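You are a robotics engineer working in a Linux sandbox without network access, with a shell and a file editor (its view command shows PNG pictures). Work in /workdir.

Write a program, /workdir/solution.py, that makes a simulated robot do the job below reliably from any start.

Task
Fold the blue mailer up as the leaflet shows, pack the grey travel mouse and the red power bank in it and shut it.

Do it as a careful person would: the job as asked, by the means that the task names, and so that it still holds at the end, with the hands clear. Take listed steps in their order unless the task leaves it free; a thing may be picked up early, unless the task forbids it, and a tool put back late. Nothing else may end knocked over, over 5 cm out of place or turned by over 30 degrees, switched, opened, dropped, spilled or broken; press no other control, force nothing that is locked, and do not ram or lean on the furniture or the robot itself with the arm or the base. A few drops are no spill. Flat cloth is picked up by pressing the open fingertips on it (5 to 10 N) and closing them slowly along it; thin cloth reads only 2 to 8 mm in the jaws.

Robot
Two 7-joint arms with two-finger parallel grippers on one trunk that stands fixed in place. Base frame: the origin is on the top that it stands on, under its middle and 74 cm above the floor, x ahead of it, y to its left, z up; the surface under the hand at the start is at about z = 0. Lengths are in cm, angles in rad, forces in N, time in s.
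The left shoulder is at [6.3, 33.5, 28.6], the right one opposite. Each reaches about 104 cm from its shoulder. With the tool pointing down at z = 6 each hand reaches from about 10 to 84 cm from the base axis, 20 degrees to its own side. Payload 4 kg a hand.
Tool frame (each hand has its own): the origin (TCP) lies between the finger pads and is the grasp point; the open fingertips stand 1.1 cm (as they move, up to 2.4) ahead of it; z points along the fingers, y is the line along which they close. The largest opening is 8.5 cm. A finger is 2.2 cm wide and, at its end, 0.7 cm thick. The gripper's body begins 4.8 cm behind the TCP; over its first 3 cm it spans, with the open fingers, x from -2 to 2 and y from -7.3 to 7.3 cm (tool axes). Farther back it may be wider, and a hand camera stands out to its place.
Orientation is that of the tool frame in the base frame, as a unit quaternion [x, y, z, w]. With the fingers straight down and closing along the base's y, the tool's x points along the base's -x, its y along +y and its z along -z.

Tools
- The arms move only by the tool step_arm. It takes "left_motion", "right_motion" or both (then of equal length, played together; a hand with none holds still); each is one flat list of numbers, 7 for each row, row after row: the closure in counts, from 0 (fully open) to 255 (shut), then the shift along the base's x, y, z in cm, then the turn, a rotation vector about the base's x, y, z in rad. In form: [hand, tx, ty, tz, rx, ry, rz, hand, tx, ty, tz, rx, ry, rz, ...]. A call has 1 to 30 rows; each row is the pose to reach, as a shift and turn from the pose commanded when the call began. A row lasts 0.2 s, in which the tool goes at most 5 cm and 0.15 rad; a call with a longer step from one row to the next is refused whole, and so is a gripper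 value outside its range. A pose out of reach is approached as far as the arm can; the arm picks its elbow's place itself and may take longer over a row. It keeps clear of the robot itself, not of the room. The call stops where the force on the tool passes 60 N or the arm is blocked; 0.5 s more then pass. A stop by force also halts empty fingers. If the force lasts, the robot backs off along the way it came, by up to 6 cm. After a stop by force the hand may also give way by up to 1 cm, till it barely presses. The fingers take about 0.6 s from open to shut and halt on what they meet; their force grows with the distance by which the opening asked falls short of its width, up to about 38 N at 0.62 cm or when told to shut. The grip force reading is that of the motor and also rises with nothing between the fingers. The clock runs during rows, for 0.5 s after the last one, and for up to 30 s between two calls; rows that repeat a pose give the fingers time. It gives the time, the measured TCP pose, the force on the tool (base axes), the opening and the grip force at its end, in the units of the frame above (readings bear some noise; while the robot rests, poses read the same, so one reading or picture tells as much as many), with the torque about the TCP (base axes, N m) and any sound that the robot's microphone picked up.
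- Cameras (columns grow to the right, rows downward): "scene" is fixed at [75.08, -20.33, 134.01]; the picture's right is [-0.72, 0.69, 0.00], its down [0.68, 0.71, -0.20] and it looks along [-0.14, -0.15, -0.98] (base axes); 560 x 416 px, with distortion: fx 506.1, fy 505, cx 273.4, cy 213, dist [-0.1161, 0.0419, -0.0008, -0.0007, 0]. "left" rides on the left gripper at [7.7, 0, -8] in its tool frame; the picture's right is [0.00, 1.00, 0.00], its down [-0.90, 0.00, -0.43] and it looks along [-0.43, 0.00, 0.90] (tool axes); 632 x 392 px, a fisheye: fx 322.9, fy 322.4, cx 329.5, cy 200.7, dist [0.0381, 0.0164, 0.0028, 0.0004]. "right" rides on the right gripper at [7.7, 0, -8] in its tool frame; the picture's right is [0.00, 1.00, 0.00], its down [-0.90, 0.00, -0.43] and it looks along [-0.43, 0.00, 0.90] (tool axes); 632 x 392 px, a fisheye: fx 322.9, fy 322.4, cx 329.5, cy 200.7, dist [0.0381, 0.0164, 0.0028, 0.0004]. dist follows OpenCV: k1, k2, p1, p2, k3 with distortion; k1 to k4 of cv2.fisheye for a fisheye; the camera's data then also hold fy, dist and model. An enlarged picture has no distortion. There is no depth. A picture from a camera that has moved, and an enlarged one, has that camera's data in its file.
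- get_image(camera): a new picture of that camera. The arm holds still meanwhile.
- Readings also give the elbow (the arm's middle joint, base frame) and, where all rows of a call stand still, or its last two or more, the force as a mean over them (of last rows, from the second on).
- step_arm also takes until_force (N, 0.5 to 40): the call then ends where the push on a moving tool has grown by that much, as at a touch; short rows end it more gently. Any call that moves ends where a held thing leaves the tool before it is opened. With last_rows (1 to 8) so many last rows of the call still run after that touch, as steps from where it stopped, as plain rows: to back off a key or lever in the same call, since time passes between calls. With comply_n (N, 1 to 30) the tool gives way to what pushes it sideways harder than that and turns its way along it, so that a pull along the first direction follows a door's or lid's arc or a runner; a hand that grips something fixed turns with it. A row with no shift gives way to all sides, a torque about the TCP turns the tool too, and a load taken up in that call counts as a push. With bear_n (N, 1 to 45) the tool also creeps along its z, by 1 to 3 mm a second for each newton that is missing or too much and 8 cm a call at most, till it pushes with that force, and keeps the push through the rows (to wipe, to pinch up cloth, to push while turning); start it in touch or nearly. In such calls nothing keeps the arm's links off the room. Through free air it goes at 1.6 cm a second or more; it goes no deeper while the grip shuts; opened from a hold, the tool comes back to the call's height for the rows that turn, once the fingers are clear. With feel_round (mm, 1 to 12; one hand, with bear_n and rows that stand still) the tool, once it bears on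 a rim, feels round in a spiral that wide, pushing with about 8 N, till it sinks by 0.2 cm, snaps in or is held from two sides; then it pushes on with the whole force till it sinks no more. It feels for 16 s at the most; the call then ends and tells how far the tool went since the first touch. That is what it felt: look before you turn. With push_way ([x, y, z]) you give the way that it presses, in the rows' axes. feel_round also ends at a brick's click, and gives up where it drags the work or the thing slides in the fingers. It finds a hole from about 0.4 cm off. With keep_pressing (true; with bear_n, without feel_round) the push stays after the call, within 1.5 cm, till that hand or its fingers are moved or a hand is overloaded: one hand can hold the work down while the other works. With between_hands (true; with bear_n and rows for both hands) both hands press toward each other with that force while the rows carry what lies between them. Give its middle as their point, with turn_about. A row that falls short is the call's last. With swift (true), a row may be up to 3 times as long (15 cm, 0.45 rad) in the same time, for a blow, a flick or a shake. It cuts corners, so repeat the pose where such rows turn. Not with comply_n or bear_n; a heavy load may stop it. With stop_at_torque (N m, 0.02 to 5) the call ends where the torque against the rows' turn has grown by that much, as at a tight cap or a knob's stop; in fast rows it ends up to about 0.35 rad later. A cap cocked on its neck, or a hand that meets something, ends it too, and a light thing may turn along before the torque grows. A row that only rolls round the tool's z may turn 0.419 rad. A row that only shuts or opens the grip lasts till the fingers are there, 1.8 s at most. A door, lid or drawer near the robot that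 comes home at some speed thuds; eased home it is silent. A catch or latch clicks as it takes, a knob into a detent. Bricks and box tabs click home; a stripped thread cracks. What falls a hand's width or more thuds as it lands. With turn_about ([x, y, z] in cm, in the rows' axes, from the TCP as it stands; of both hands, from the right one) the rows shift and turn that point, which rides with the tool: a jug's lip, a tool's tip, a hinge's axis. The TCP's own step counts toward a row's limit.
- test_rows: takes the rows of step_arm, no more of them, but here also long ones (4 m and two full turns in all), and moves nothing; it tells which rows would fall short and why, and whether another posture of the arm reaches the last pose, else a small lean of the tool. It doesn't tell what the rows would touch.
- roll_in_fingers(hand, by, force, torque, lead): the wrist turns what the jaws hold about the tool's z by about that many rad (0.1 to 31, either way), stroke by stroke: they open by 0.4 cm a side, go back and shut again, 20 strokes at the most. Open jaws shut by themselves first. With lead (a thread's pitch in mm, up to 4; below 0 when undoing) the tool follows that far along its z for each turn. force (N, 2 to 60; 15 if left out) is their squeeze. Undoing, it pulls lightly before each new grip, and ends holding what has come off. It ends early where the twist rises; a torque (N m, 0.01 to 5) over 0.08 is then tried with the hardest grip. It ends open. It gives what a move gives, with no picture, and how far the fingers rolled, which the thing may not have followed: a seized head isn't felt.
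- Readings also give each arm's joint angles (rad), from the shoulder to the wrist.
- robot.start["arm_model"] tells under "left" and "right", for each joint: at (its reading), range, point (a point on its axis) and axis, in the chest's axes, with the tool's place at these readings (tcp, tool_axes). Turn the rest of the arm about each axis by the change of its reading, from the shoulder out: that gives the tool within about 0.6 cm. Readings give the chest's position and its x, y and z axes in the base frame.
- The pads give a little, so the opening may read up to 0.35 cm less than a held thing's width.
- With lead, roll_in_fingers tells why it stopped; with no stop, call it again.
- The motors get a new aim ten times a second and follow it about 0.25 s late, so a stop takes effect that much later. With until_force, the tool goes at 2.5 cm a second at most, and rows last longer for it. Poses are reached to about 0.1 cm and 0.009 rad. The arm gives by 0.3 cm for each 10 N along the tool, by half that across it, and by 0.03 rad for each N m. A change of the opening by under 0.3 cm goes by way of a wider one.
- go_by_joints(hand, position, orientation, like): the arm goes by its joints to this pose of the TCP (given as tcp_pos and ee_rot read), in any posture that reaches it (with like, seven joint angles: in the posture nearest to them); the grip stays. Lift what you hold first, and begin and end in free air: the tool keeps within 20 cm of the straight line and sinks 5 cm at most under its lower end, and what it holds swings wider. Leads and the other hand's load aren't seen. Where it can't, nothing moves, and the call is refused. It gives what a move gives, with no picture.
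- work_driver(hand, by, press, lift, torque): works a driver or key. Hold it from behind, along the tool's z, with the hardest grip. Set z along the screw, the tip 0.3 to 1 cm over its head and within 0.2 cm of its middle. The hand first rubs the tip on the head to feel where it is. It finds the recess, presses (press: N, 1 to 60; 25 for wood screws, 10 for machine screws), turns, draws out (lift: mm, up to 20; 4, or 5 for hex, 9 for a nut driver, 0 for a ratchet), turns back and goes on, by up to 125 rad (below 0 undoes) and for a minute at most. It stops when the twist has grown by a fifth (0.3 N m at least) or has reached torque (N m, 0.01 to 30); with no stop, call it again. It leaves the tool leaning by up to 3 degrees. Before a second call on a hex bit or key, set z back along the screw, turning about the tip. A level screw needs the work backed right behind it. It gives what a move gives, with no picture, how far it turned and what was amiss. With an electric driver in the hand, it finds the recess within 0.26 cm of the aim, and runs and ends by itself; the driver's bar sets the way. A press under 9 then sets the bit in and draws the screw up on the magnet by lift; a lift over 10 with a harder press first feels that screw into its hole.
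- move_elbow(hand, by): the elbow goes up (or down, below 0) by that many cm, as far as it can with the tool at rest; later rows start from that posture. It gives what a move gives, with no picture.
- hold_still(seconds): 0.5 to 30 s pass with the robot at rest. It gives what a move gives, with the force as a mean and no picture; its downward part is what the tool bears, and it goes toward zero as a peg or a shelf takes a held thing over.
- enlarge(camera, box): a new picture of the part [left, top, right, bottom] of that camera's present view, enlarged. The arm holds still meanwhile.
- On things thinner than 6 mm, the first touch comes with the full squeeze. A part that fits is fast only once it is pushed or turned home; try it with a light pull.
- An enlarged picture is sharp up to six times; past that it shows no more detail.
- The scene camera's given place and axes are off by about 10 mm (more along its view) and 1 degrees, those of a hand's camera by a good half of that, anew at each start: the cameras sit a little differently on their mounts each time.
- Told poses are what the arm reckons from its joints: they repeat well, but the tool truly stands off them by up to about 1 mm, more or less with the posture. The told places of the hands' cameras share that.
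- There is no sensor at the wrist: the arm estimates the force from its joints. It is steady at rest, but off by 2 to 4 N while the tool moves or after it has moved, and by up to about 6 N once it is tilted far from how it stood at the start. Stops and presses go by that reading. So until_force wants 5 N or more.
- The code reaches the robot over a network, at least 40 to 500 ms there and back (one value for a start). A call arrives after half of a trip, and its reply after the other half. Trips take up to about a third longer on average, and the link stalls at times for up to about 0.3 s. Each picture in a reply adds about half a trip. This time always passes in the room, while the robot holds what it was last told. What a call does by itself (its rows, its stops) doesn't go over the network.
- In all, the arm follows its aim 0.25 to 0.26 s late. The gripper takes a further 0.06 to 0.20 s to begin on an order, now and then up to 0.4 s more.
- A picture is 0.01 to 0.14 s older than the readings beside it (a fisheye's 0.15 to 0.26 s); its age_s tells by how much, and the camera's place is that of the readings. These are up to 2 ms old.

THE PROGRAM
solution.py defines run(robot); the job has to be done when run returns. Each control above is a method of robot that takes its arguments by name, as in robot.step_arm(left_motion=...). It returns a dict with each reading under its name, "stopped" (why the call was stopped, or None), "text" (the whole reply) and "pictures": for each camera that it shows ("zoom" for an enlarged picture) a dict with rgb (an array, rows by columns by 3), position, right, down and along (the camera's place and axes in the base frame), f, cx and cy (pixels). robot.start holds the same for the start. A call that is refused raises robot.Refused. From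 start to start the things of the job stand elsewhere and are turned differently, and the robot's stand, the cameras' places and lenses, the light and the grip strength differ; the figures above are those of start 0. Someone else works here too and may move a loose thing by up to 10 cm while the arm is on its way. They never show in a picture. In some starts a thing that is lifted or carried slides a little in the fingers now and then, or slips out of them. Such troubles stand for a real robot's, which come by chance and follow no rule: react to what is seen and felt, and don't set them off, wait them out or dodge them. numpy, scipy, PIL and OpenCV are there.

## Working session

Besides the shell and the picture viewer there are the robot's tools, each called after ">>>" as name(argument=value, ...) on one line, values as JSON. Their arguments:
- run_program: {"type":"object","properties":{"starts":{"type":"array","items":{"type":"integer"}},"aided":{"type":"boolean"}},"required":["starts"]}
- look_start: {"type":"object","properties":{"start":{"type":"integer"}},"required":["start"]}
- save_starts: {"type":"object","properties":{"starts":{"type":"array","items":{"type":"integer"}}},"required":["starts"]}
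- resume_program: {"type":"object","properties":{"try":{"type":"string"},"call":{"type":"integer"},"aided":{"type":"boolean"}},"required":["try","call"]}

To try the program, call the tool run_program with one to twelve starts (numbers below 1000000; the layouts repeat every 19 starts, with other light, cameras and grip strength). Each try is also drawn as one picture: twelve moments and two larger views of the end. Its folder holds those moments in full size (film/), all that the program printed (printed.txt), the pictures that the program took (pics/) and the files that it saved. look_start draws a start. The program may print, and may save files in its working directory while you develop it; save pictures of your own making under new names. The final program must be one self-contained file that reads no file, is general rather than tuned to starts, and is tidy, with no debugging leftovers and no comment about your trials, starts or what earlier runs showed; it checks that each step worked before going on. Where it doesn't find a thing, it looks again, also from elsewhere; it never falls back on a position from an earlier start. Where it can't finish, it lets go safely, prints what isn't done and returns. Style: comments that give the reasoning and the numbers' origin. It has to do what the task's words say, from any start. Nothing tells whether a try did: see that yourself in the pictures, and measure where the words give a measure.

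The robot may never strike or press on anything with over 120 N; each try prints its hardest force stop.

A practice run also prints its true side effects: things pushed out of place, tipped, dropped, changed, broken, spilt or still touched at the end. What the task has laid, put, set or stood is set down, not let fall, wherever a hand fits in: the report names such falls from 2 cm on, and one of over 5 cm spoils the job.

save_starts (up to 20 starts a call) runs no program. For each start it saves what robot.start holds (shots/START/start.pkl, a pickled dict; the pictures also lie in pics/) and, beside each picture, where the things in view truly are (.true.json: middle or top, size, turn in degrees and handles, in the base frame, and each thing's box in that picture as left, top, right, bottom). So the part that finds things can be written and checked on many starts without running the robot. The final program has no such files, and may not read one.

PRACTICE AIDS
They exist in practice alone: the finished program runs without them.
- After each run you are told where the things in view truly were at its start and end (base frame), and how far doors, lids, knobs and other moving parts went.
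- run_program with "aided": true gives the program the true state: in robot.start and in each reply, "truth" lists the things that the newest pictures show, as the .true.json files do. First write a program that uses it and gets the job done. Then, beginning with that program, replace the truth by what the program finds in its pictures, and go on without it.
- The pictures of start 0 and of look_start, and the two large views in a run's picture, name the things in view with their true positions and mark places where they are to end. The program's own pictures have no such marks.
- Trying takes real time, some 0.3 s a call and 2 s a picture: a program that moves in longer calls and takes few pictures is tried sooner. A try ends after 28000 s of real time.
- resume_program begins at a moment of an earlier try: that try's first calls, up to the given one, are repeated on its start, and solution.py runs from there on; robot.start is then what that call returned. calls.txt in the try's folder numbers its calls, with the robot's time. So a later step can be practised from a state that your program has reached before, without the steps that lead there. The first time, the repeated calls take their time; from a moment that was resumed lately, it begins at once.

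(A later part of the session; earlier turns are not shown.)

```bash
cd /workdir; for k in 2 7 12 17; do echo "== $k"; grep "^STEP\|^LOOK\|^FIND\|>>\|^survey" runs/057_start$k/log.txt | grep -v "right hand out of reach, approached as far as the arm can: row 1$" | cut -c1-190; done
```

```text
== 2
STEP call 0 t0 elbow 0: finding the mailer
FIND 9 grey travel mouse 1.6s 57.3,-68.0 y17 true 57.6,-68.4,1.1 y-164 t0
FIND 9 red power bank 1.4s 30.1,-32.2 y72 true 29.9,-32.5,0.9 y252 t0
survey err -0.09,0.06 -0.4 edge ('23.3,23.0,0.0', np.float64(134.6)) {'scene': '-0.75,0.38,-1.42,1.02,0.28,-0.87', 'left': '0.42,0.26,0.01,-0.29,-0.06,0.76', 'right': '0.37,0.13,0.16,-0.10,-
STEP call 9 t16 elbow -13: sliding the mailer to the table's edge
LOOK 17 [[182, 181], [172, 172], [152, 152]] 0.2s err -0.06,0.08 y-0.4 
STEP call 17 t33 elbow -15: folding the front wall
LOOK 32 [[197, 197], [158, 147], [159, 147]] 0.3s err -0.02,0.06 y-0.5 rfe 0/-15 lfe 0/-15
STEP call 32 t61 elbow -12: folding the back wall
LOOK 52 [[184, 176], [173, 161], [189, 169]] 0.4s err -0.22,-0.09 y-0.1 rbe -0/-6 lbe -1/-6 lfe 0/-10
STEP call 52 t110 elbow -11: sliding the mailer to the table's edge
    >> right hand out of reach, approached as far as the arm can: row 6 (row 6: joint 6 at its end (1 is at the shoulder); short by 1.1 cm and 0.052 rad)
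LOOK 61 [[170, 161], [184, 127], [193, 186]] 0.4s err -0.17,-0.03 y-0.5 rbe -0/-5 lbe -1/-5 lfe -0/-7
STEP call 61 t125 elbow 0: folding the front wall
    >> right hand out of reach, approached as far as the arm can: row 7 (row 7: joint 6 at its end (1 is at the shoulder); short by 0.7 cm and 0.017 rad)
LOOK 77 [[172, 158], [172, 132], [172, 152]] 0.2s err -0.13,-0.08 y-0.6 rfe 0/-4 lfe -0/-11
STEP call 77 t160 elbow -8: turning the mailer to the arms
LOOK 87 [[300, 300], [172, 146], [171, 144]] 0.2s err -0.07,-0.27 y-1.0 lfe -1/-11
STEP call 87 t180 elbow -16: folding the ears at the right hand
    >> stopped in row 3 (left hand): the held thing left the tool; the commanded pose is now the measured one
LOOK 101 [[204, 203], [187, 177], [185, 178]] 0.5s err -0.21,-0.18 y-0.6 lfe -7/-11
STEP call 101 t215 elbow -24: folding the back wall
    >> left hand out of reach, approached as far as the arm can: row 8 (row 8: joint 4 at its end (1 is at the shoulder); short by 0.4 cm and 0.087 rad)
LOOK 121 [[176, 168], [181, 166], [185, 167]] 0.3s err -0.11,-0.23 y-0.5 rbe -1/-7
STEP call 121 t265 elbow -21: turning the mailer to the arms
LOOK 130 [[195, 189], [178, 157], [186, 172]] 0.2s err -0.05,-0.22 y-0.7 
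STEP call 130 t282 elbow -15: folding the ears at the right hand
LOOK 143 [[207, 206], [170, 149], [189, 172]] 0.4s err -0.09,-0.22 y-0.9 lbe 88/84 lfe 83/78
STEP call 143 t316 elbow -22: folding the ears at the left hand
    >> stopped in row 3 (right hand): the held thing left the tool; the commanded pose is now the measured one
LOOK 158 [[207, 205], [173, 154], [178, 153]] 0.5s err -0.11,-0.21 y-0.2 rfe 84/77 lfe 83/77
STEP call 158 t354 elbow -13: folding the ears at the left hand
    >> stopped in row 3 (right hand): the held thing left the tool; the commanded pose is now the measured one
LOOK 172 [[211, 208], [173, 158], [189, 177]] 0.3s err -0.09,-0.12 y-0.8 rfe 82/73 lfe 84/77
STEP call 172 t390 elbow -13: folding the back wall
    >> left hand out of reach, approached as far as the arm can: row 12 (row 12: joint 4 at its end (1 is at the shoulder); short by 0.9 cm and 0.052 rad)
    >> left hand out of reach, approached as far as the arm can: row 1 (row 1: joint 4 at its end (1 is at the shoulder); short by 1.3 cm and 0.07 rad)
    >> left hand out of reach, approached as far as the arm can: row 1 (row 1: joint 4 at its end (1 is at the shoulder); short by 1.3 cm and 0.07 rad)
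    >> left hand out of reach, approached as far as the arm can: row 1 (row 1: joint 4 at its end (1 is at the shoulder); short by 1.3 cm and 0.07 rad)
    >> left hand out of reach, approached as far as the arm can: row 1 (row 1: joint 4 at its end (1 is at the shoulder); short by 1.2 cm and 0.07 rad)
    >> left hand out of reach, approached as far as the arm can: row 3 (row 3: joint 4 at its end (1 is at the shoulder); short by 2.1 cm and 0.0 rad)
    >> left hand out of reach, approached as far as the arm can: row 2 (row 2: joint 4 at its end (1 is at the shoulder); short by 1.5 cm and 0.017 rad)
    >> left hand out of reach, approached as far as the arm can: row 1 (row 1: joint 4 at its end (1 is at the shoulder); short by 0.8 cm and 0.017 rad)
    >> left hand out of reach, approached as far as the arm can: row 1 (row 1: joint 4 at its end (1 is at the shoulder); short by 0.8 cm and 0.017 rad)
    >> left hand out of reach, approached as far as the arm can: row 1 (row 1: joint 4 at its end (1 is at the shoulder); short by 1.5 cm and 0.017 rad)
LOOK 186 [[210, 208], [181, 167], [178, 168]] 0.3s err -0.09,-0.13 y-0.7 rfe 81/73 lfe 84/77
STEP call 186 t406 elbow -11: folding the back wall
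== 7
STEP call 0 t0 elbow 0: finding the mailer
FIND 9 grey travel mouse 1.7s 58.7,-65.0 y164 true 59.1,-65.5,1.1 y164 t0
FIND 9 red power bank 2.1s 28.2,-25.1 y126 true 27.9,-25.2,0.9 y128 t0
survey err 0.07,0.01 -0.5 edge ('23.6,23.2,0.0', np.float64(134.5)) {'scene': '-1.41,0.22,-1.76,0.18,-0.17,0.17', 'left': '-0.01,-0.21,1.40,-0.12,-0.83,0.22', 'right': '-1.03,0.81,0.62,-0.49
STEP call 9 t13 elbow -18: sliding the mailer to the table's edge
LOOK 18 [[220, 220], [160, 158], [162, 152]] 0.2s err 0.04,0.02 y-1.0 
STEP call 18 t34 elbow -16: folding the front wall
LOOK 33 [[244, 222], [147, 135], [162, 146]] 0.3s err 0.03,0.10 y-0.9 rfe 0/-9 lfe -0/-9
STEP call 33 t63 elbow -11: folding the back wall
LOOK 53 [[160, 146], [186, 164], [193, 166]] 0.3s err 0.10,0.01 y-0.0 rfe 0/-9 lfe -1/-8
STEP call 53 t111 elbow -12: turning the mailer to the arms
LOOK 62 [[183, 167], [189, 160], [192, 166]] 0.2s err 0.07,0.04 y-0.8 rfe 0/-8 lfe -1/-8
STEP call 62 t129 elbow -9: folding the ears at the right hand
LOOK 75 [[200, 147], [167, 153], [193, 180]] 0.3s err 0.09,0.02 y-0.5 rfe 0/-6
STEP call 75 t162 elbow -13: folding the ears at the right hand
    >> stopped in row 3 (left hand): the held thing left the tool; the commanded pose is now the measured one
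LOOK 89 [[212, 205], [157, 149], [196, 181]] 0.3s err 0.02,-0.03 y-1.0 
STEP call 89 t197 elbow -13: sliding the mailer to the table's edge
    >> right hand out of reach, approached as far as the arm can: row 6 (row 6: joint 6 at its end (1 is at the shoulder); short by 1.6 cm and 0.087 rad)
LOOK 99 [[117, 106], [161, 155], [200, 175]] 0.2s err 0.02,-0.05 y-1.0 rfe -1/-7
STEP call 99 t226 elbow 0: folding the front wall
    >> stopped in row 3 (right hand): the held thing left the tool; the commanded pose is now the measured one
    >> right hand out of reach, approached as far as the arm can: row 1 (row 1: joint 6 at its end (1 is at the shoulder); short by 0.4 cm and 0.052 rad)
    >> right hand out of reach, approached as far as the arm can: row 1 (row 1: joint 6 at its end (1 is at the shoulder); short by 0.3 cm and 0.017 rad)
LOOK 120 [[121, 108], [161, 147], [178, 153]] 0.5s err 0.01,-0.06 y-1.0 rfe -1/-7
STEP call 120 t263 elbow -8: turning the mailer to the arms
LOOK 130 [[187, 181], [165, 158], [195, 179]] 0.2s err -0.00,0.10 y-0.7 rfe -2/-7
STEP call 130 t283 elbow -18: folding the ears at the left hand
    >> stopped in row 3 (right hand): the held thing left the tool; the commanded pose is now the measured one
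LOOK 145 [[184, 150], [176, 166], [177, 161]] 0.4s err 0.06,0.08 y-0.6 
STEP call 145 t319 elbow -16: raising the outer wall at the left hand
    >> right hand out of reach, approached as far as the arm can: row 11 (row 11: joint 6 at its end (1 is at the shoulder); short by 0.6 cm and 0.035 rad)
    >> right hand out of reach, approached as far as the arm can: row 1 (row 1: joint 6 at its end (1 is at the shoulder); short by 0.9 cm and 0.07 rad)
    >> right hand out of reach, approached as far as the arm can: row 1 (row 1: joint 6 at its end (1 is at the shoulder); short by 0.8 cm and 0.052 rad)
    >> right hand out of reach, approached as far as the arm can: row 1 (row 1: joint 6 at its end (1 is at the shoulder); short by 0.7 cm and 0.052 rad)
    >> right hand out of reach, approached as far as the arm can: row 1 (row 1: joint 6 at its end (1 is at the shoulder); short by 1.4 cm and 0.105 rad)
    >> right hand out of reach, approached as far as the arm can: row 2 (row 2: joint 6 at its end (1 is at the shoulder); short by 1.1 cm and 0.017 rad)
    >> right hand out of reach, approached as far as the arm can: row 1 (row 1: joint 6 at its end (1 is at the shoulder); short by 1.4 cm and 0.017 rad)
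    >> right hand out of reach, approached as far as the arm can: row 1 (row 1: joint 6 at its end (1 is at the shoulder); short by 1.3 cm and 0.017 rad)
    >> right hand out of reach, approached as far as the arm can: row 1 (row 1: joint 6 at its end (1 is at the shoulder); short by 0.9 cm and 0.035 rad)
    >> right hand out of reach, approached as far as the arm can: row 1 (row 1: joint 6 at its end (1 is at the shoulder); short by 1.1 cm and 0.017 rad)
== 12
STEP call 0 t0 elbow 0: finding the mailer
FIND 9 grey travel mouse 1.3s 64.5,-62.7 y55 true 64.8,-63.0,1.1 y60 t0
FIND 9 red power bank 3.2s 30.8,-25.0 y111 true 30.6,-25.0,0.9 y-70 t0
survey err -0.01,0.13 -0.1 edge ('22.7,22.7,0.0', np.float64(134.9)) {'scene': '-1.04,-0.01,-1.71,0.56,0.18,0.17', 'left': '-0.65,-0.18,0.88,0.13,-0.68,-0.45', 'right': '0.67,0.82,-1.23,0.01
STEP call 9 t14 elbow -18: sliding the mailer to the table's edge
LOOK 18 [[189, 187], [157, 153], [158, 157]] 0.1s err 0.01,0.16 y0.1 
STEP call 18 t36 elbow -17: folding the front wall
LOOK 34 [[230, 230], [153, 122], [168, 151]] 0.2s err 0.04,0.20 y0.1 rfe 0/-12 lfe 0/-12
STEP call 34 t64 elbow -12: folding the back wall
    >> stopped in row 8 (left hand): the held thing left the tool; the commanded pose is now the measured one
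LOOK 42 [[191, 171], [124, 106], [146, 137]] 0.2s err 0.11,0.21 y0.0 rfe 0/-11 lfe -0/-9
STEP call 42 t78 elbow -17: folding the back wall
LOOK 62 [[182, 118], [185, 156], [184, 165]] 0.3s err -0.02,0.06 y-0.3 rfe 0/-9 lfe 0/-9
STEP call 62 t124 elbow -17: turning the mailer to the arms
LOOK 71 [[222, 208], [181, 146], [177, 154]] 0.2s err -0.16,-0.06 y-0.2 rfe 0/-9 lfe 0/-9
STEP call 71 t141 elbow -9: folding the ears at the right hand
LOOK 84 [[203, 177], [167, 139], [190, 164]] 0.2s err -0.11,0.04 y0.1 rfe 0/-9
STEP call 84 t174 elbow -13: folding the ears at the left hand
    >> stopped in row 3 (right hand): the held thing left the tool; the commanded pose is now the measured one
LOOK 98 [[206, 189], [175, 151], [178, 154]] 0.2s err -0.18,0.01 y0.2 rbe 88/83
STEP call 98 t208 elbow -12: raising the outer wall at the left hand
LOOK 111 [[203, 194], [166, 151], [186, 159]] 0.3s err -0.23,0.03 y-0.1 rbe 87/83 lfe 87/82
STEP call 111 t236 elbow -9: raising the outer wall at the right hand
LOOK 124 [[198, 187], [175, 158], [171, 141]] 0.5s err -0.20,-0.02 y-0.3 lfe 88/82
STEP call 124 t263 elbow -17: rolling the inner wall at the right hand
LOOK 131 [[132, 122], [32, 26], [164, 157]] 0.7s err -0.13,0.05 y-0.5 lfe 88/82
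    >> stopped in row 6 (left hand): the held thing left the tool; the commanded pose is now the measured one
LOOK 146 [[59, 32], [8, 1], [52, 26]] 0.9s NOT SEEN
LOOK 154 [[159, 130], [135, 98], [219, 185]] 1.8s err -0.32,-0.14 y-0.3 fw 98/73 lfe 88/82 lwt -4/-16 liw -6/-1
STEP call 154 t315 elbow -14: turning the mailer to the arms
LOOK 160 [[194, 164], [170, 160], [171, 140]] 1.6s err -0.16,0.06 y-0.8 rbe 88/83 lfe 88/82 low 17/34 lwt 1/-16 liw 17/-1
STEP call 160 t328 elbow -7: turning the mailer to the arms
    >> left hand out of reach, approached as far as the arm can: row 8 (row 8: joint 4 at its end (1 is at the shoulder); short by 1.2 cm and 0.0 rad)
LOOK 169 [[201, 185], [181, 171], [181, 133]] 0.3s err -0.20,0.11 y-0.3 rbe 87/83 lfe 87/82 low 19/34 lwt 1/-16 liw 14/-1
STEP call 169 t347 elbow -6: raising the outer wall at the left hand
LOOK 182 [[204, 190], [176, 164], [183, 133]] 0.3s err -0.18,0.07 y-0.6 rbe 87/83 rfe 89/83 lfe 89/82 low 19/34 lwt 1/-16 liw 14/-1
STEP call 182 t374 elbow -7: rolling the inner wall at the right hand
LOOK 189 [[135, 127], [32, 25], [166, 146]] 0.4s err -0.13,0.08 y-0.8 lfe 89/82 low 20/34 lwt 1/-16 liw 13/-1
LOOK 203 [[123, 31], [7, 1], [47, 20]] 1.5s NOT SEEN
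LOOK 211 [[177, 140], [176, 170], [198, 180]] 1.9s err -0.25,-0.02 y-0.1 lfe 89/82 low 32/41 lwt -7/-17 liw 7/-2
STEP call 211 t426 elbow -11: turning the mailer to the arms
== 17
STEP call 0 t0 elbow 0: finding the mailer
FIND 9 grey travel mouse 0.9s 61.4,-70.5 y24 true 61.4,-70.6,1.1 y25 t0
FIND 9 red power bank 0.9s 27.3,-33.6 y88 true 27.0,-33.6,0.9 y90 t0
survey err -0.06,0.14 0.2 edge ('22.5,22.7,0.0', np.float64(135.2)) {'scene': '-0.24,-0.09,-1.41,-0.18,-1.06,-0.53', 'left': '0.23,-0.45,0.60,1.01,-0.07,-0.45', 'right': '-0.25,0.34,0.40,-0.
STEP call 9 t18 elbow -18: sliding the mailer to the table's edge
LOOK 17 [[173, 173], [180, 180], [162, 162]] 0.2s err -0.04,0.13 y0.5 
STEP call 17 t33 elbow -15: folding the front wall
LOOK 32 [[167, 157], [164, 155], [150, 142]] 0.3s err -0.15,0.13 y0.5 rfe -0/-10 lfe 0/-10
STEP call 32 t64 elbow -11: folding the back wall
LOOK 52 [[180, 168], [186, 153], [193, 160]] 0.3s err -0.12,-0.05 y-0.0 rfe -0/-10 lfe 0/-9
STEP call 52 t113 elbow -12: turning the mailer to the arms
LOOK 62 [[186, 176], [187, 154], [187, 156]] 0.2s err -0.09,-0.13 y0.4 rfe -0/-10 lfe 0/-9
STEP call 62 t134 elbow -9: folding the ears at the right hand
LOOK 75 [[211, 204], [169, 149], [195, 173]] 0.2s err -0.12,-0.04 y-0.3 rfe -0/-10
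STEP call 75 t169 elbow -12: folding the ears at the left hand
    >> stopped in row 3 (right hand): the held thing left the tool; the commanded pose is now the measured one
LOOK 89 [[213, 209], [176, 162], [178, 166]] 0.2s err -0.16,-0.06 y-0.3 lfe 86/82
STEP call 89 t206 elbow -11: raising the outer wall at the left hand
LOOK 102 [[213, 208], [167, 160], [183, 172]] 0.2s err -0.15,-0.02 y-0.3 rbe 90/86 lfe 87/82
STEP call 102 t235 elbow -9: raising the outer wall at the right hand
LOOK 115 [[213, 200], [168, 161], [179, 158]] 0.2s err -0.16,-0.04 y-0.5 rbe 91/86 lfe 90/82
STEP call 115 t263 elbow -17: rolling the inner wall at the right hand
LOOK 122 [[121, 121], [24, 18], [164, 156]] 0.4s err -0.13,0.01 y-0.4 rbe 93/88 row 20/32 lbe 88/84 lfe 90/82
LOOK 136 [[17, 4], [9, 2], [39, 19]] 1.6s NOT SEEN
LOOK 144 [[237, 193], [179, 96], [224, 190]] 0.7s err -0.27,-0.10 y-1.2 rbe 91/86 lfe 90/81 low 17/34 liw 31/-2
STEP call 144 t320 elbow -14: turning the mailer to the arms
LOOK 153 [[209, 195], [179, 166], [185, 148]] 0.4s err -0.19,0.06 y-0.0 rbe 90/86 lbe 88/83 lfe 92/81 low 17/34 lwt 3/-16 liw 14/-2
STEP call 153 t338 elbow -6: raising the outer wall at the right hand
LOOK 166 [[208, 194], [181, 173], [180, 145]] 0.3s err -0.21,0.06 y-0.4 rbe 90/86 lbe 88/84 lfe 92/82 low 34/45 lwt 3/-11 liw 11/1
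STEP call 166 t367 elbow -14: rolling the inner wall at the right hand
LOOK 173 [[115, 115], [26, 19], [161, 136]] 0.4s err -0.13,0.09 y-0.3 rbe 93/88 row 28/33 lbe 89/84 lfe 92/82 low 36/45 lwt 2/-11
LOOK 187 [[14, 3], [9, 1], [40, 18]] 1.3s NOT SEEN
LOOK 195 [[242, 204], [190, 90], [220, 178]] 0.9s err -0.53,-0.17 y-0.9 fw 77/72 lbe 91/83 lfe 92/81 low 18/39 lwt 32/-19 liw -11/-2
STEP call 195 t419 elbow -12: turning the mailer to the arms
LOOK 204 [[201, 181], [175, 159], [182, 137]] 0.6s err -0.19,0.09 y-0.1 lbe 93/83 lfe 91/81 low 13/39 lwt 11/-19 liw 20/-2
STEP call 204 t438 elbow -5: raising the outer wall at the right hand
LOOK 217 [[210, 196], [180, 174], [179, 144]] 0.4s err -0.19,0.14 y-0.1 rbe 90/86 lbe 88/84 lfe 91/82 low 37/47 lwt -1/-13 liw 10/1
STEP call 217 t467 elbow -15: rolling the inner wall at the right hand
LOOK 224 [[118, 118], [24, 19], [164, 153]] 0.3s err -0.13,0.13 y-0.1 rbe 94/88 row 20/26 lbe 89/84 lfe 91/82 low 39/47 lwt -1/-13
    >> stopped in row 6 (left hand): the held thing left the tool; the commanded pose is now the measured one
LOOK 239 [[25, 13], [9, 1], [40, 20]] 1.1s NOT SEEN
LOOK 247 [[202, 137], [121, 79], [203, 174]] 0.9s err -0.53,0.10 y-0.4 lbe 92/83 lfe 92/81 low 3/37 lwt 73/-19 liw 91/-2
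STEP call 247 t518 elbow -12: turning the mailer to the arms
```

```bash
cd /workdir; for k in 12 17 4; do echo "== $k"; sed -n '/rolling the inner/,$p' runs/057_start$k/log.txt | head -19 | cut -c1-150; done; echo; for k in 0 2 4 7 9 12 15 17; do echo "== $k $(grep -o ' fw=[0-9]*\|^STEP' runs/057_start$k/log.txt | tr -d '\n' | sed 's/ fw=/ /g;s/STEP/|/g' | cut -c1-130)";  echo "   bw $(grep -o ' bw=[0-9]*\|^STEP' runs/057_start$k/log.txt | tr -d '\n' | sed 's/ bw=/ /g;s/STEP/|/g'| cut -c1-130)"; done
```

```text
== 12
STEP call 124 t263 elbow -17: rolling the inner wall at the right hand
  125 press_ears:11  |L 9.8,0.1,7.1 F-1,3,-0 g8.0 s20 r55
  126 press_ears:12 bw=65 fw=69 |L 9.7,-0.1,6.3 F-1,0,5 g8.2 s20 r56
  127 press_ears:13 bw=88 rwt=1 fw=90 row=26 |L 9.8,-0.2,4.8 F-2,0,10 g1.9 s24 r48
  128 press_ears:15 bw=92 row=0 |L 9.8,-0.0,4.3 F2,2,20 g2.1 s24 r48
LOOK 131 [[132, 122], [32, 26], [164, 157]] 0.7s err -0.13,0.05 y-0.5 lfe 88/82
  132 roll_wall:22 low=38 |R -25.8,0.1,1.2 F-2,0,2 g0.0 s10 r28
  133 roll_wall:23 lfe=89 lbe=89 low=78 lwt=-8 liw=-10 row=6 M0.1,-0.0,1.0 y+1 t5 |R -10.9,0.1,8.2 F-11,1,5 g0.0 s2 r26
  134 roll_wall:30 low=86 lwt=-30 rfe=90 rbe=90 row=14 M0.2,-0.1,1.7 y+1 t9 |R -9.7,0.0,7.4 F-14,2,7 g3.2 s2 r31
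    >> stopped in row 6 (left hand): the held thing left the tool; the commanded pose is now the measured one
  136 roll_wall:30 bw=68 lfe=82 lbe=83 low=49 lwt=-13 liw=0 fw=74 rfe=83 rbe=83 M13.3,0.1,0.2 y-0 t0 |R -8.2,-0.0,5.2 F-2,-1,4 g4.8 s6 r40
  137 roll_wall:30 low=39 M16.0,0.6,0.2 y+2 t0 |R -8.7,-0.0,2.6 F-2,-3,2 g2.8 s15 r30
  138 roll_wall:35 low=34 lwt=-16 M16.7,0.8,0.2 y+2 t0 |R -9.6,0.0,1.3 F-2,-2,1 g0.0 s15 r30
  139 roll_wall:39  M16.7,0.8,0.2 y+2 t0 |R -9.7,0.0,-0.0 F-2,3,19 g0.0 s15 r29
  140 roll_wall:42  M16.7,0.8,0.2 y+2 t0 |R -9.6,-0.0,1.7 F-3,-2,-1 g0.0 s16 r30
  141 roll_wall:43  M16.7,0.8,0.2 y+2 t0 |L 9.9,0.8,0.6 F0,2,0 g1.8 s24 r52
  142 roll_wall:44  M16.7,0.8,0.2 y+2 t0 |R -9.6,-0.1,-0.0 F-4,3,21 g0.0 s15 r30
  143 roll_wall:45  M16.7,0.8,0.2 y+2 t0 |R -8.8,0.0,8.0 F-2,-1,-0 g2.5 s16 r32
LOOK 146 [[59, 32], [8, 1], [52, 26]] 0.9s NOT SEEN
== 17
STEP call 115 t263 elbow -17: rolling the inner wall at the right hand
  116 press_ears:11  |L 9.8,-0.0,7.1 F-0,-2,2 g7.6 s16 r56
  117 press_ears:12 fw=68 bw=68 |L 9.7,-0.1,6.4 F0,-2,8 g7.7 s16 r57
  118 press_ears:13 fw=90 bw=90 row=32 |L 9.7,-0.2,4.7 F1,-2,11 g2.3 s20 r48
  119 press_ears:15  |L 9.6,-0.1,4.5 F3,-1,21 g2.0 s20 r48
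LOOK 122 [[121, 121], [24, 18], [164, 156]] 0.4s err -0.13,0.01 y-0.4 rbe 93/88 row 20/32 lbe 88/84 lfe 90/82
  123 roll_wall:22 low=38 |R -26.0,0.1,1.1 F-1,2,0 g0.0 s10 r27
  124 roll_wall:23 lfe=89 lbe=89 rfe=87 rbe=89 low=77 lwt=-8 liw=-10 M0.1,-0.0,1.0 y+0 t5 |R -10.9,0.1,8.2 F-5,4,1 g0.0 s3 r24
  125 roll_wall:30 rfe=90 low=85 lwt=-23 liw=-13 M0.2,-0.1,1.7 y+0 t9 |R -9.9,-0.0,7.3 F-13,2,3 g3.1 s3 r29
  126 roll_wall:30 fw=72 bw=75 lfe=82 lbe=84 rfe=83 low=50 lwt=-12 liw=-0 M12.8,0.4,0.2 y+0 t0 |R -8.1,0.1,5.1 F-0,1,0 g4.8 s7 r42
  127 roll_wall:30 row=35 rbe=86 low=38 M16.3,1.0,0.2 y+2 t0 |R -8.6,-0.0,2.4 F1,-0,2 g2.9 s16 r31
  128 roll_wall:35 low=32 M17.0,1.1,0.2 y+2 t0 |R -9.5,0.1,1.3 F2,0,1 g0.0 s16 r31
  129 roll_wall:39  M17.0,1.1,0.2 y+2 t0 |R -9.4,0.0,-0.0 F1,7,26 g0.0 s15 r31
  130 roll_wall:42  M17.0,1.1,0.2 y+2 t0 |R -9.5,0.1,1.6 F-0,1,0 g0.0 s17 r31
  131 roll_wall:43  M17.0,1.1,0.2 y+2 t0 |L 10.0,0.4,0.4 F0,-5,16 g1.8 s19 r53
  132 roll_wall:44  M17.0,1.1,0.2 y+2 t0 |R -9.5,0.0,-0.0 F2,5,26 g0.0 s16 r31
  133 roll_wall:45 lwt=-16 M17.0,1.1,0.2 y+2 t0 |R -8.7,0.1,8.0 F1,1,1 g2.5 s18 r33
LOOK 136 [[17, 4], [9, 2], [39, 19]] 1.6s NOT SEEN
  137 roll_wall:51  M17.0,1.1,0.2 y+2 t0 |R -9.5,0.0,6.9 F-0,1,1 g0.0 s18 r33
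== 4
STEP call 115 t266 elbow -17: rolling the inner wall at the right hand
  116 press_ears:11  |L 9.8,-0.0,7.0 F0,0,2 g7.3 s26 r53
  117 press_ears:12 bw=67 fw=67 |L 9.7,-0.2,6.4 F1,-0,8 g7.4 s26 r54
  118 press_ears:13 bw=90 fw=90 row=28 |L 9.7,-0.1,4.8 F0,-0,11 g1.9 s31 r47
  119 press_ears:15 row=15 |L 9.7,-0.1,4.6 F2,-1,19 g2.0 s31 r47
LOOK 122 [[102, 102], [25, 18], [163, 150]] 0.4s err -0.07,-0.01 y0.6 row 10/15 lbe 92/85 lfe 89/79
  123 roll_wall:22 low=38 |R -25.9,0.1,1.0 F2,3,0 g0.0 s8 r27
  124 roll_wall:23 lbe=89 low=84 rbe=86 lfe=89 |R -10.8,0.1,8.2 F1,3,2 g0.0 s0 r25
  125 roll_wall:30 low=90 lwt=14 llw=-4 rfe=86 row=18 liw=10 M0.1,0.0,0.5 y-1 t2 |R -9.6,0.1,7.3 F-4,2,3 g3.1 s1 r31
  126 roll_wall:30 lwt=67 row=22 liw=17 |R -8.1,0.0,5.5 F1,3,11 g5.2 s5 r43
  127 roll_wall:30 llw=-1 row=26 liw=107 |R -8.5,-0.0,3.3 F1,3,20 g3.9 s15 r32
  128 roll_wall:35 liw=111 |R -8.7,-0.0,1.6 F13,0,6 g4.4 s15 r32
  129 let_go:9  M-0.8,0.0,0.4 y+0 t1 |L 10.1,-1.7,19.0 F0,-1,-1 g4.0 s31 r26
  130 let_go:9 lbe=85 low=52 lwt=39 rbe=83 rfe=83 liw=67 lfe=79 M-0.5,0.1,0.2 y+0 t0 |R -9.4,0.2,17.3 F1,0,-1 g6.5 s14 r41
  131 settle:2 rwt=1 M-0.5,0.1,0.2 y+0 t0 |L 19.0,-3.2,21.9 F1,-2,-1 g4.0 s16 r46 |R -19.1,-2.8,21.6 F2,1,1 g4.0 s16 r24
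LOOK 134 [[182, 151], [177, 132], [165, 120]] 0.5s err -0.29,0.14 y-0.9 fw 72/91 bw 76/91 rbe 89/83 rfe 77/83 lbe 92/85 lfe 60/79 low 94/52 lwt 0/39 l
STEP call 134 t310 elbow -14: folding the ears at the right hand
  135 fold_ears:5 bw=76 fw=73 M0.3,-0.1,0.2 y+1 t0 |L 3.9,-0.6,3.8 F1,-1,0 g4.0 s28 r57 |R -22.1,0.2,12.7 F2,2,-0 g0.0 s17 r18
  136 fold_ears:6  |L 3.9,-0.7,0.7 F4,1,14 g4.1 s28 r57

== 0 ||| 134 138 146 81| 36 33 105 74 77 72| 90 78 90 72| 65| 62||| 73 90 72| 59 72| 69 72| 80 86||||||||
   bw |||| 4 11 101 124 138 141 144 74| 70 66| 61|||| 72 91 74 71| 69|| 77 90||||||||
== 2 ||| 134 138 142 148 81| 36 32 67 74 66  21|| 135 140 144 72| 62 74|| 28 85 67| 56 68| 60|| 53||
   bw |||| 10 103 131 139 142 146 77| 64| 42 54|| 32 26| 29 34 103 123 138 142 145 71| 67 63| 59| 29 46| 32 15 25||
== 4 ||| 134 138 142 149 82| 36 32 107 75 80 72| 61 74| 70| 63||| 67 90| 73 64 58| 63 90 92 89| 73 59 55| 42 54| 51 54| 62 90
   bw |||| 4 11 101 124 138 141 145 75| 71| 64|||| 67 90| 76 63 58| 64 90 76| 59 55||| 63 89 92 76
== 7 ||| 135 140 144 79| 36 33 103 72 62 57| 47 59| 37 49| 35 41|| 92 58| 47 58| 50|
   bw |||| 4 10 101 124 137 141 144 74| 70 67| 61||| 58 42 53| 56| 61|
== 9 ||| 136 140 145 82| 38 61| 34 82 73| 61 74| 67| 64|| 61 64| 74 90 92 73| 92 81 92 73| 76 73| 70 74| 78 87||||
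   bw ||||| 7 97 112 132 138 72| 68| 60|||| 70 90 92 71| 67| 64|| 71 90||||
== 12 ||| 134 138 143 146 81| 36 62| 34 87 74| 62 74| 65|| 62| 64 61 65| 69 90 74| 48 56| 43 55| 51 55| 60 90 92 74|
   bw ||||| 7 98 114 130 138 69| 65| 58|||| 65 88 92 68| 66 63||| 89 92 69 65|
== 15 ||| 134 138 143 147 82| 38 35 107 74 72| 91 84 92 74| 68| 64||| 70 89 92 72| 62 74| 70 74| 79 85||||||||| 89||||
   bw |||| 4 11 102 127 138 142 146 76| 69| 64|||| 68 91 74| 72| 69| 75 91|||||||||||||
== 17 ||| 135 139 143 147 80| 36 33 104 73 67| 54 66| 63|||| 68 90 72| 75 63 75 72| 68 72| 86 72| 76 64 76 72| 69 72| 90 72|
   bw |||| 4 11 101 124 137 141 144 75| 71 68| 64|||| 68 90 75 72| 69|| 92 75 72| 69|| 88 92 75|
```

```bash
cd /workdir; for k in 0 9 15; do echo "== $k"; grep "press_ears:1[35]\|roll_wall:\(2[3-9]\|3\|4[0-4]\)\|heard\|STEP.*roll" runs/057_start$k/log.txt | cut -c1-140; done; cat sx.py; ls runs | tail -9
```

```text
== 0
STEP call 122 t258 elbow -17: rolling the inner wall at the right hand
  125 press_ears:13 bw=91 fw=90 rfe=86 row=37 M0.3,-0.0,0.2 y-1 t0 |L 9.7,-0.1,4.7 F-0,-1,7 g2.3 s25 r48
  126 press_ears:15 rbe=88 M0.3,-0.0,0.2 y-1 t0 |L 9.5,-0.0,4.4 F-0,-0,19 g1.8 s25 r49
  131 roll_wall:23 lbe=89 low=77 lwt=-8 liw=-10 rfe=88 lfe=89 M0.2,-0.2,0.9 y-1 t4 |R -11.0,0.1,8.2 F-3,-1,-1 g0.0 s2 r23
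  132 roll_wall:30 low=84 lwt=-18 liw=-16 rbe=91 rfe=91 M0.3,-0.2,1.6 y-1 t9 |R -9.9,-0.1,7.4 F-9,-0,2 g3.2 s3 r29
  133 roll_wall:30 bw=74 lbe=84 low=50 lwt=-6 liw=-1 rbe=84 fw=72 rfe=83 lfe=79 M12.0,0.4,0.2 y+1 t0 |R -8.2,-0.0,5.1 F0,-0,-1 g4.8 s6 r42
  134 roll_wall:30 low=35 M16.1,1.1,0.2 y+2 t0 |R -8.6,0.0,2.5 F1,1,1 g2.8 s16 r31
  135 roll_wall:35 low=32 lwt=-9 M16.6,1.2,0.2 y+3 t0 |R -9.6,-0.0,1.3 F2,1,1 g0.0 s16 r31
  136 roll_wall:39  M16.6,1.2,0.2 y+3 t0 |R -9.5,0.0,-0.0 F1,6,23 g0.0 s15 r30
  137 roll_wall:42  M16.6,1.2,0.2 y+3 t0 |R -9.6,-0.0,1.5 F1,1,0 g0.0 s15 r31
  138 roll_wall:43  M16.6,1.2,0.2 y+3 t0 |L 10.0,-0.0,0.3 F0,-6,15 g2.0 s25 r53
  139 roll_wall:44  M16.6,1.2,0.2 y+3 t0 |R -9.5,0.1,-0.0 F1,6,22 g0.0 s15 r30
STEP call 174 t360 elbow -15: rolling the inner wall at the right hand
  177 press_ears:13 bw=90 fw=86 row=24 M0.3,-0.1,0.2 y-0 t0 |L 9.8,0.0,4.6 F-1,0,8 g2.0 s26 r48
  178 press_ears:15  |L 9.7,0.0,4.4 F2,0,19 g2.1 s26 r48
  183 roll_wall:23 lbe=89 low=85 row=30 lfe=89 |R -10.8,0.0,8.3 F1,-2,-1 g0.0 s6 r22
  184 roll_wall:30 low=90 lwt=13 liw=6 rbe=87 |R -9.5,0.0,7.3 F0,-1,1 g3.2 s7 r28
  185 roll_wall:30 lwt=76 rfe=86 |R -8.2,0.0,5.3 F2,-0,3 g4.8 s11 r41
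  186 roll_wall:30 lwt=99 liw=56 |R -8.6,-0.1,2.7 F4,1,3 g2.8 s18 r30
  187 roll_wall:35 lwt=71 liw=109 M0.1,-0.3,0.2 y-1 t0 |R -9.4,-0.0,1.8 F6,1,10 g0.9 s18 r30
    >> heard: click, click
  188 roll_wall:39 lwt=82 liw=99 M0.1,-0.3,0.2 y-1 t0 |R -9.4,-0.2,0.9 F5,7,42 g0.9 s18 r29
STEP call 198 t402 elbow -12: rolling the inner wall at the left hand
  201 roll_wall:23 rfe=89 row=84 |L 10.9,0.0,8.2 F1,-1,0 g0.0 s82 r27
  202 roll_wall:30 rbe=90 riw=10 row=90 rwt=14 |L 9.5,0.1,7.4 F3,-2,4 g3.1 s77 r28
  203 roll_wall:30 rwt=80 |L 8.2,0.0,5.2 F-1,-1,2 g4.8 s30 r38
  204 roll_wall:30 riw=54 rwt=99 |L 8.6,0.0,2.6 F-3,-0,1 g2.8 s-19 r59
  205 roll_wall:35 riw=109 rwt=71 |L 9.5,-0.1,1.6 F-4,-1,5 g0.9 s-18 r61
    >> heard: click, click
  206 roll_wall:39 riw=99 rwt=81 |L 9.5,-0.1,1.0 F7,5,31 g0.9 s-18 r61
== 9
STEP call 123 t297 elbow -16: rolling the inner wall at the right hand
  126 press_ears:13 bw=90 row=28 fw=90 |L 9.8,-0.2,4.7 F-2,0,10 g1.9 s29 r47
  127 press_ears:15 bw=92 row=0 fw=92 |L 9.8,-0.1,4.3 F2,1,18 g2.0 s29 r48
  132 roll_wall:23 row=6 lbe=89 low=78 lfe=89 lwt=-9 liw=-10 M0.1,-0.1,1.0 y-0 t5 |R -10.9,0.1,8.2 F-4,2,2 g0.0 s2 r23
  133 roll_wall:30 rfe=89 rbe=90 row=14 low=87 lwt=-29 liw=-15 M0.2,-0.1,1.7 y-0 t9 |R -9.8,0.0,7.4 F-10,2,5 g3.1 s4 r28
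  135 roll_wall:30 bw=71 rfe=83 rbe=85 row=18 fw=73 lbe=84 low=48 lfe=81 lwt=-14 liw=-3 M13.8,0.2,0.2 y-1 t0 |R -8.3,-0.1,5.1 F0,0,1 g4.8 s7
  136 roll_wall:30 low=39 M15.9,0.4,0.2 y+1 t0 |R -8.6,-0.0,2.5 F1,-1,2 g2.8 s16 r31
  137 roll_wall:35 low=34 M16.5,0.5,0.2 y+1 t0 |R -9.6,-0.1,1.3 F1,-1,1 g0.0 s15 r31
  138 roll_wall:39  M16.5,0.5,0.2 y+1 t0 |R -9.6,-0.1,-0.0 F0,5,23 g0.0 s16 r31
  139 roll_wall:42  M16.5,0.5,0.2 y+1 t0 |R -9.6,-0.1,1.6 F-0,-1,-0 g0.0 s16 r31
  140 roll_wall:43  M16.5,0.5,0.2 y+1 t0 |L 9.8,0.5,1.1 F-3,1,-3 g1.9 s28 r51
  141 roll_wall:44  M16.5,0.5,0.2 y+1 t0 |R -9.6,-0.1,-0.0 F1,4,24 g0.0 s15 r31
STEP call 188 t442 elbow -14: rolling the inner wall at the right hand
  191 press_ears:13 bw=90 row=31 fw=87 |L 9.8,0.1,4.5 F-1,3,7 g2.1 s30 r48
  192 press_ears:15  |L 9.7,0.1,4.4 F2,3,20 g2.2 s30 r49
  197 roll_wall:23 lbe=89 low=87 lfe=89 |R -10.8,-0.1,8.3 F0,1,1 g0.0 s10 r20
  198 roll_wall:30 rfe=85 rbe=88 low=90 lwt=19 liw=3 M0.1,-0.2,0.4 y-0 t1 |R -9.5,-0.1,7.4 F-1,2,2 g3.1 s10 r26
  199 roll_wall:30 lwt=79 liw=9 |R -8.2,-0.1,5.2 F1,-0,3 g4.8 s14 r40
  200 roll_wall:30 lwt=99 liw=53 |R -8.6,-0.1,2.7 F1,-2,3 g2.9 s22 r29
  201 roll_wall:35 lwt=71 liw=109 M-0.0,-0.3,0.2 y-0 t0 |R -9.5,-0.0,1.6 F3,1,7 g0.9 s21 r29
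    >> heard: click, click
  202 roll_wall:39 lwt=84 liw=97 M-0.0,-0.3,0.2 y-0 t0 |R -9.5,-0.2,0.4 F3,4,31 g0.9 s20 r29
STEP call 212 t492 elbow -11: rolling the inner wall at the left hand
  215 roll_wall:23 rfe=89 row=83 |L 11.0,0.1,8.1 F-1,3,-0 g0.0 s81 r26
  216 roll_wall:30 row=90 rwt=13 riw=10 |L 9.6,0.1,7.2 F0,2,4 g3.2 s77 r27
  217 roll_wall:30 rwt=83 |L 8.3,0.0,5.0 F-2,2,2 g4.8 s32 r37
  218 roll_wall:30 rwt=98 riw=57 |L 8.7,0.1,2.4 F-4,2,1 g2.9 s-16 r61
  219 roll_wall:35 rwt=73 riw=107 |L 9.5,0.1,1.4 F-6,1,3 g0.9 s-16 r62
    >> heard: click, click
  220 roll_wall:39 rwt=81 riw=100 |L 9.5,0.0,1.2 F6,10,37 g0.9 s-16 r63
== 15
STEP call 116 t255 elbow -19: rolling the inner wall at the right hand
  119 press_ears:13 bw=91 fw=89 row=25 |L 9.7,-0.1,4.7 F2,-2,10 g1.9 s29 r45
  120 press_ears:15  |L 9.6,-0.1,4.6 F2,-1,21 g2.0 s29 r45
  125 roll_wall:23 lbe=89 rfe=88 low=78 lwt=-9 liw=-10 lfe=89 M0.0,-0.1,1.1 y+0 t5 |R -10.9,0.1,8.2 F-8,-3,0 g0.0 s-1 r26
  126 roll_wall:30 low=87 lwt=-32 M0.1,-0.1,1.7 y+0 t9 |R -9.9,0.0,7.4 F-12,-2,2 g3.1 s-1 r31
  127 roll_wall:30 rfe=105 rbe=100 fw=92 row=32 lwt=-44 liw=-1 M1.3,-0.4,2.6 y+1 t15 |R -9.4,-0.2,5.6 F-22,-1,10 g5.0 s4 r43
  129 roll_wall:30 bw=74 lbe=85 rfe=82 rbe=84 rwt=1 fw=72 low=62 lwt=-12 liw=2 lfe=78 M14.1,0.3,0.8 y+1 t3 |R -8.6,-0.0,2.5 F-1,-1,0 g2.9 s1
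  130 roll_wall:35 low=57 M14.7,0.3,0.2 y+2 t0 |R -9.6,-0.0,1.3 F0,-1,0 g0.0 s13 r31
  131 roll_wall:39 low=53 M14.9,0.3,0.2 y+2 t0 |R -9.6,-0.1,0.0 F-0,4,22 g0.0 s13 r30
  132 roll_wall:42  M14.9,0.3,0.6 y+2 t2 |R -9.5,-0.0,1.6 F-1,-0,1 g0.0 s13 r31
  133 roll_wall:43 lwt=-15 M14.9,0.3,0.6 y+2 t2 |L 9.9,0.5,1.3 F-0,-2,1 g1.9 s29 r49
  134 roll_wall:44  M14.9,0.3,0.2 y+2 t0 |R -9.6,-0.0,-0.0 F1,4,22 g0.0 s13 r30
STEP call 168 t354 elbow -16: rolling the inner wall at the right hand
  171 press_ears:13 bw=91 fw=85 row=22 |L 9.8,-0.1,4.6 F2,-1,10 g1.8 s30 r46
  172 press_ears:15 row=29 |L 9.7,-0.0,4.1 F2,0,19 g3.5 s29 r47
  177 roll_wall:23 lbe=90 low=90 lfe=90 M-0.3,-0.4,0.2 y-1 t0 |R -10.8,-0.0,8.3 F-4,-2,-0 g0.0 s7 r23
  178 roll_wall:30 rbe=88 lwt=24 liw=7 M-0.2,-0.4,0.5 y-1 t2 |R -9.6,-0.0,7.3 F-6,-1,0 g3.1 s7 r28
  179 roll_wall:30 lwt=79 M-0.2,-0.4,0.2 y-1 t0 |R -8.3,-0.1,5.3 F-4,-1,2 g4.7 s10 r40
  180 roll_wall:30 lwt=90 liw=61 M-0.2,-0.4,0.2 y-1 t0 |R -8.8,-0.1,2.8 F-4,-2,4 g2.9 s19 r30
  181 roll_wall:35 lwt=70 liw=110 M-0.2,-0.4,0.2 y-1 t0 |R -9.7,-0.1,1.6 F-3,0,8 g1.0 s19 r30
  182 roll_wall:39 lwt=75 liw=105 M-0.2,-0.4,0.2 y-1 t0 |R -9.7,-0.3,0.5 F-2,3,29 g0.9 s18 r30
  183 roll_wall:42  M-0.2,-0.3,0.6 y-1 t3 |R -9.7,-0.1,1.4 F-0,-3,-5 g1.0 s20 r30
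  184 roll_wall:43  M-0.2,-0.3,0.6 y-1 t3 |L 9.6,-0.6,4.2 F2,-3,14 g2.7 s29 r47
    >> heard: click, click
  185 roll_wall:44 lwt=80 liw=100 M-0.2,-0.3,0.2 y-1 t0 |R -9.7,-0.2,0.4 F-3,6,27 g1.0 s19 r30
STEP call 195 t406 elbow -12: rolling the inner wall at the left hand
  198 roll_wall:23 rfe=89 row=85 M-0.0,-0.3,0.2 y-0 t0 |L 10.8,0.0,8.3 F4,1,0 g0.0 s78 r30
  199 roll_wall:30 rwt=15 riw=11 row=90 M-0.0,-0.3,0.2 y-0 t0 |L 9.4,-0.0,7.5 F6,0,4 g3.2 s73 r31
  200 roll_wall:30 rwt=77 riw=8 M-0.1,-0.3,0.2 y-0 t0 |L 8.1,0.0,5.2 F1,-0,1 g4.8 s29 r40
  201 roll_wall:30 rwt=98 riw=53 M-0.0,-0.3,0.2 y-0 t0 |L 8.5,0.0,2.7 F-2,-3,2 g2.9 s-15 r60
  202 roll_wall:35 rwt=71 riw=109 M-0.0,-0.3,0.2 y-0 t0 |L 9.5,0.0,1.5 F-1,-2,4 g0.9 s-15 r62
    >> heard: click, click
  203 roll_wall:39 rwt=82 riw=99 M-0.0,-0.3,0.2 y-0 t0 |L 9.5,-0.1,1.0 F9,5,30 g0.9 s-15 r62
# python3 sx.py RUN labels -> pics/s.png : enlarged x-z views (left half if no R arg)
import sys,glob,cv2,numpy as np
d=sorted(glob.glob('runs/%03d_*'%int(sys.argv[1])))[0]; fs=sorted(glob.glob(d+'/snap_*.png'))
x0={'L':60,'R':220,'Y':600}[sys.argv[2]]
sel=[f for f in fs if any(f.endswith('_'+a+'.png') or (a.isdigit() and 'snap_%03d'%int(a) in f) for a in sys.argv[3:])][-6:]
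t=[cv2.resize(cv2.imread(f)[0:290,x0:x0+250],None,fx=1.4,fy=1.4) for f in sel]
while len(t)%3: t.append(t[0]*0+255)
cv2.imwrite('pics/s.png',np.vstack([np.hstack(t[i:i+3]) for i in range(0,len(t),3)])); print([f.split('/')[-1] for f in sel])
056_start7
057_start0
057_start12
057_start15
057_start17
057_start2
057_start4
057_start7
057_start9
```

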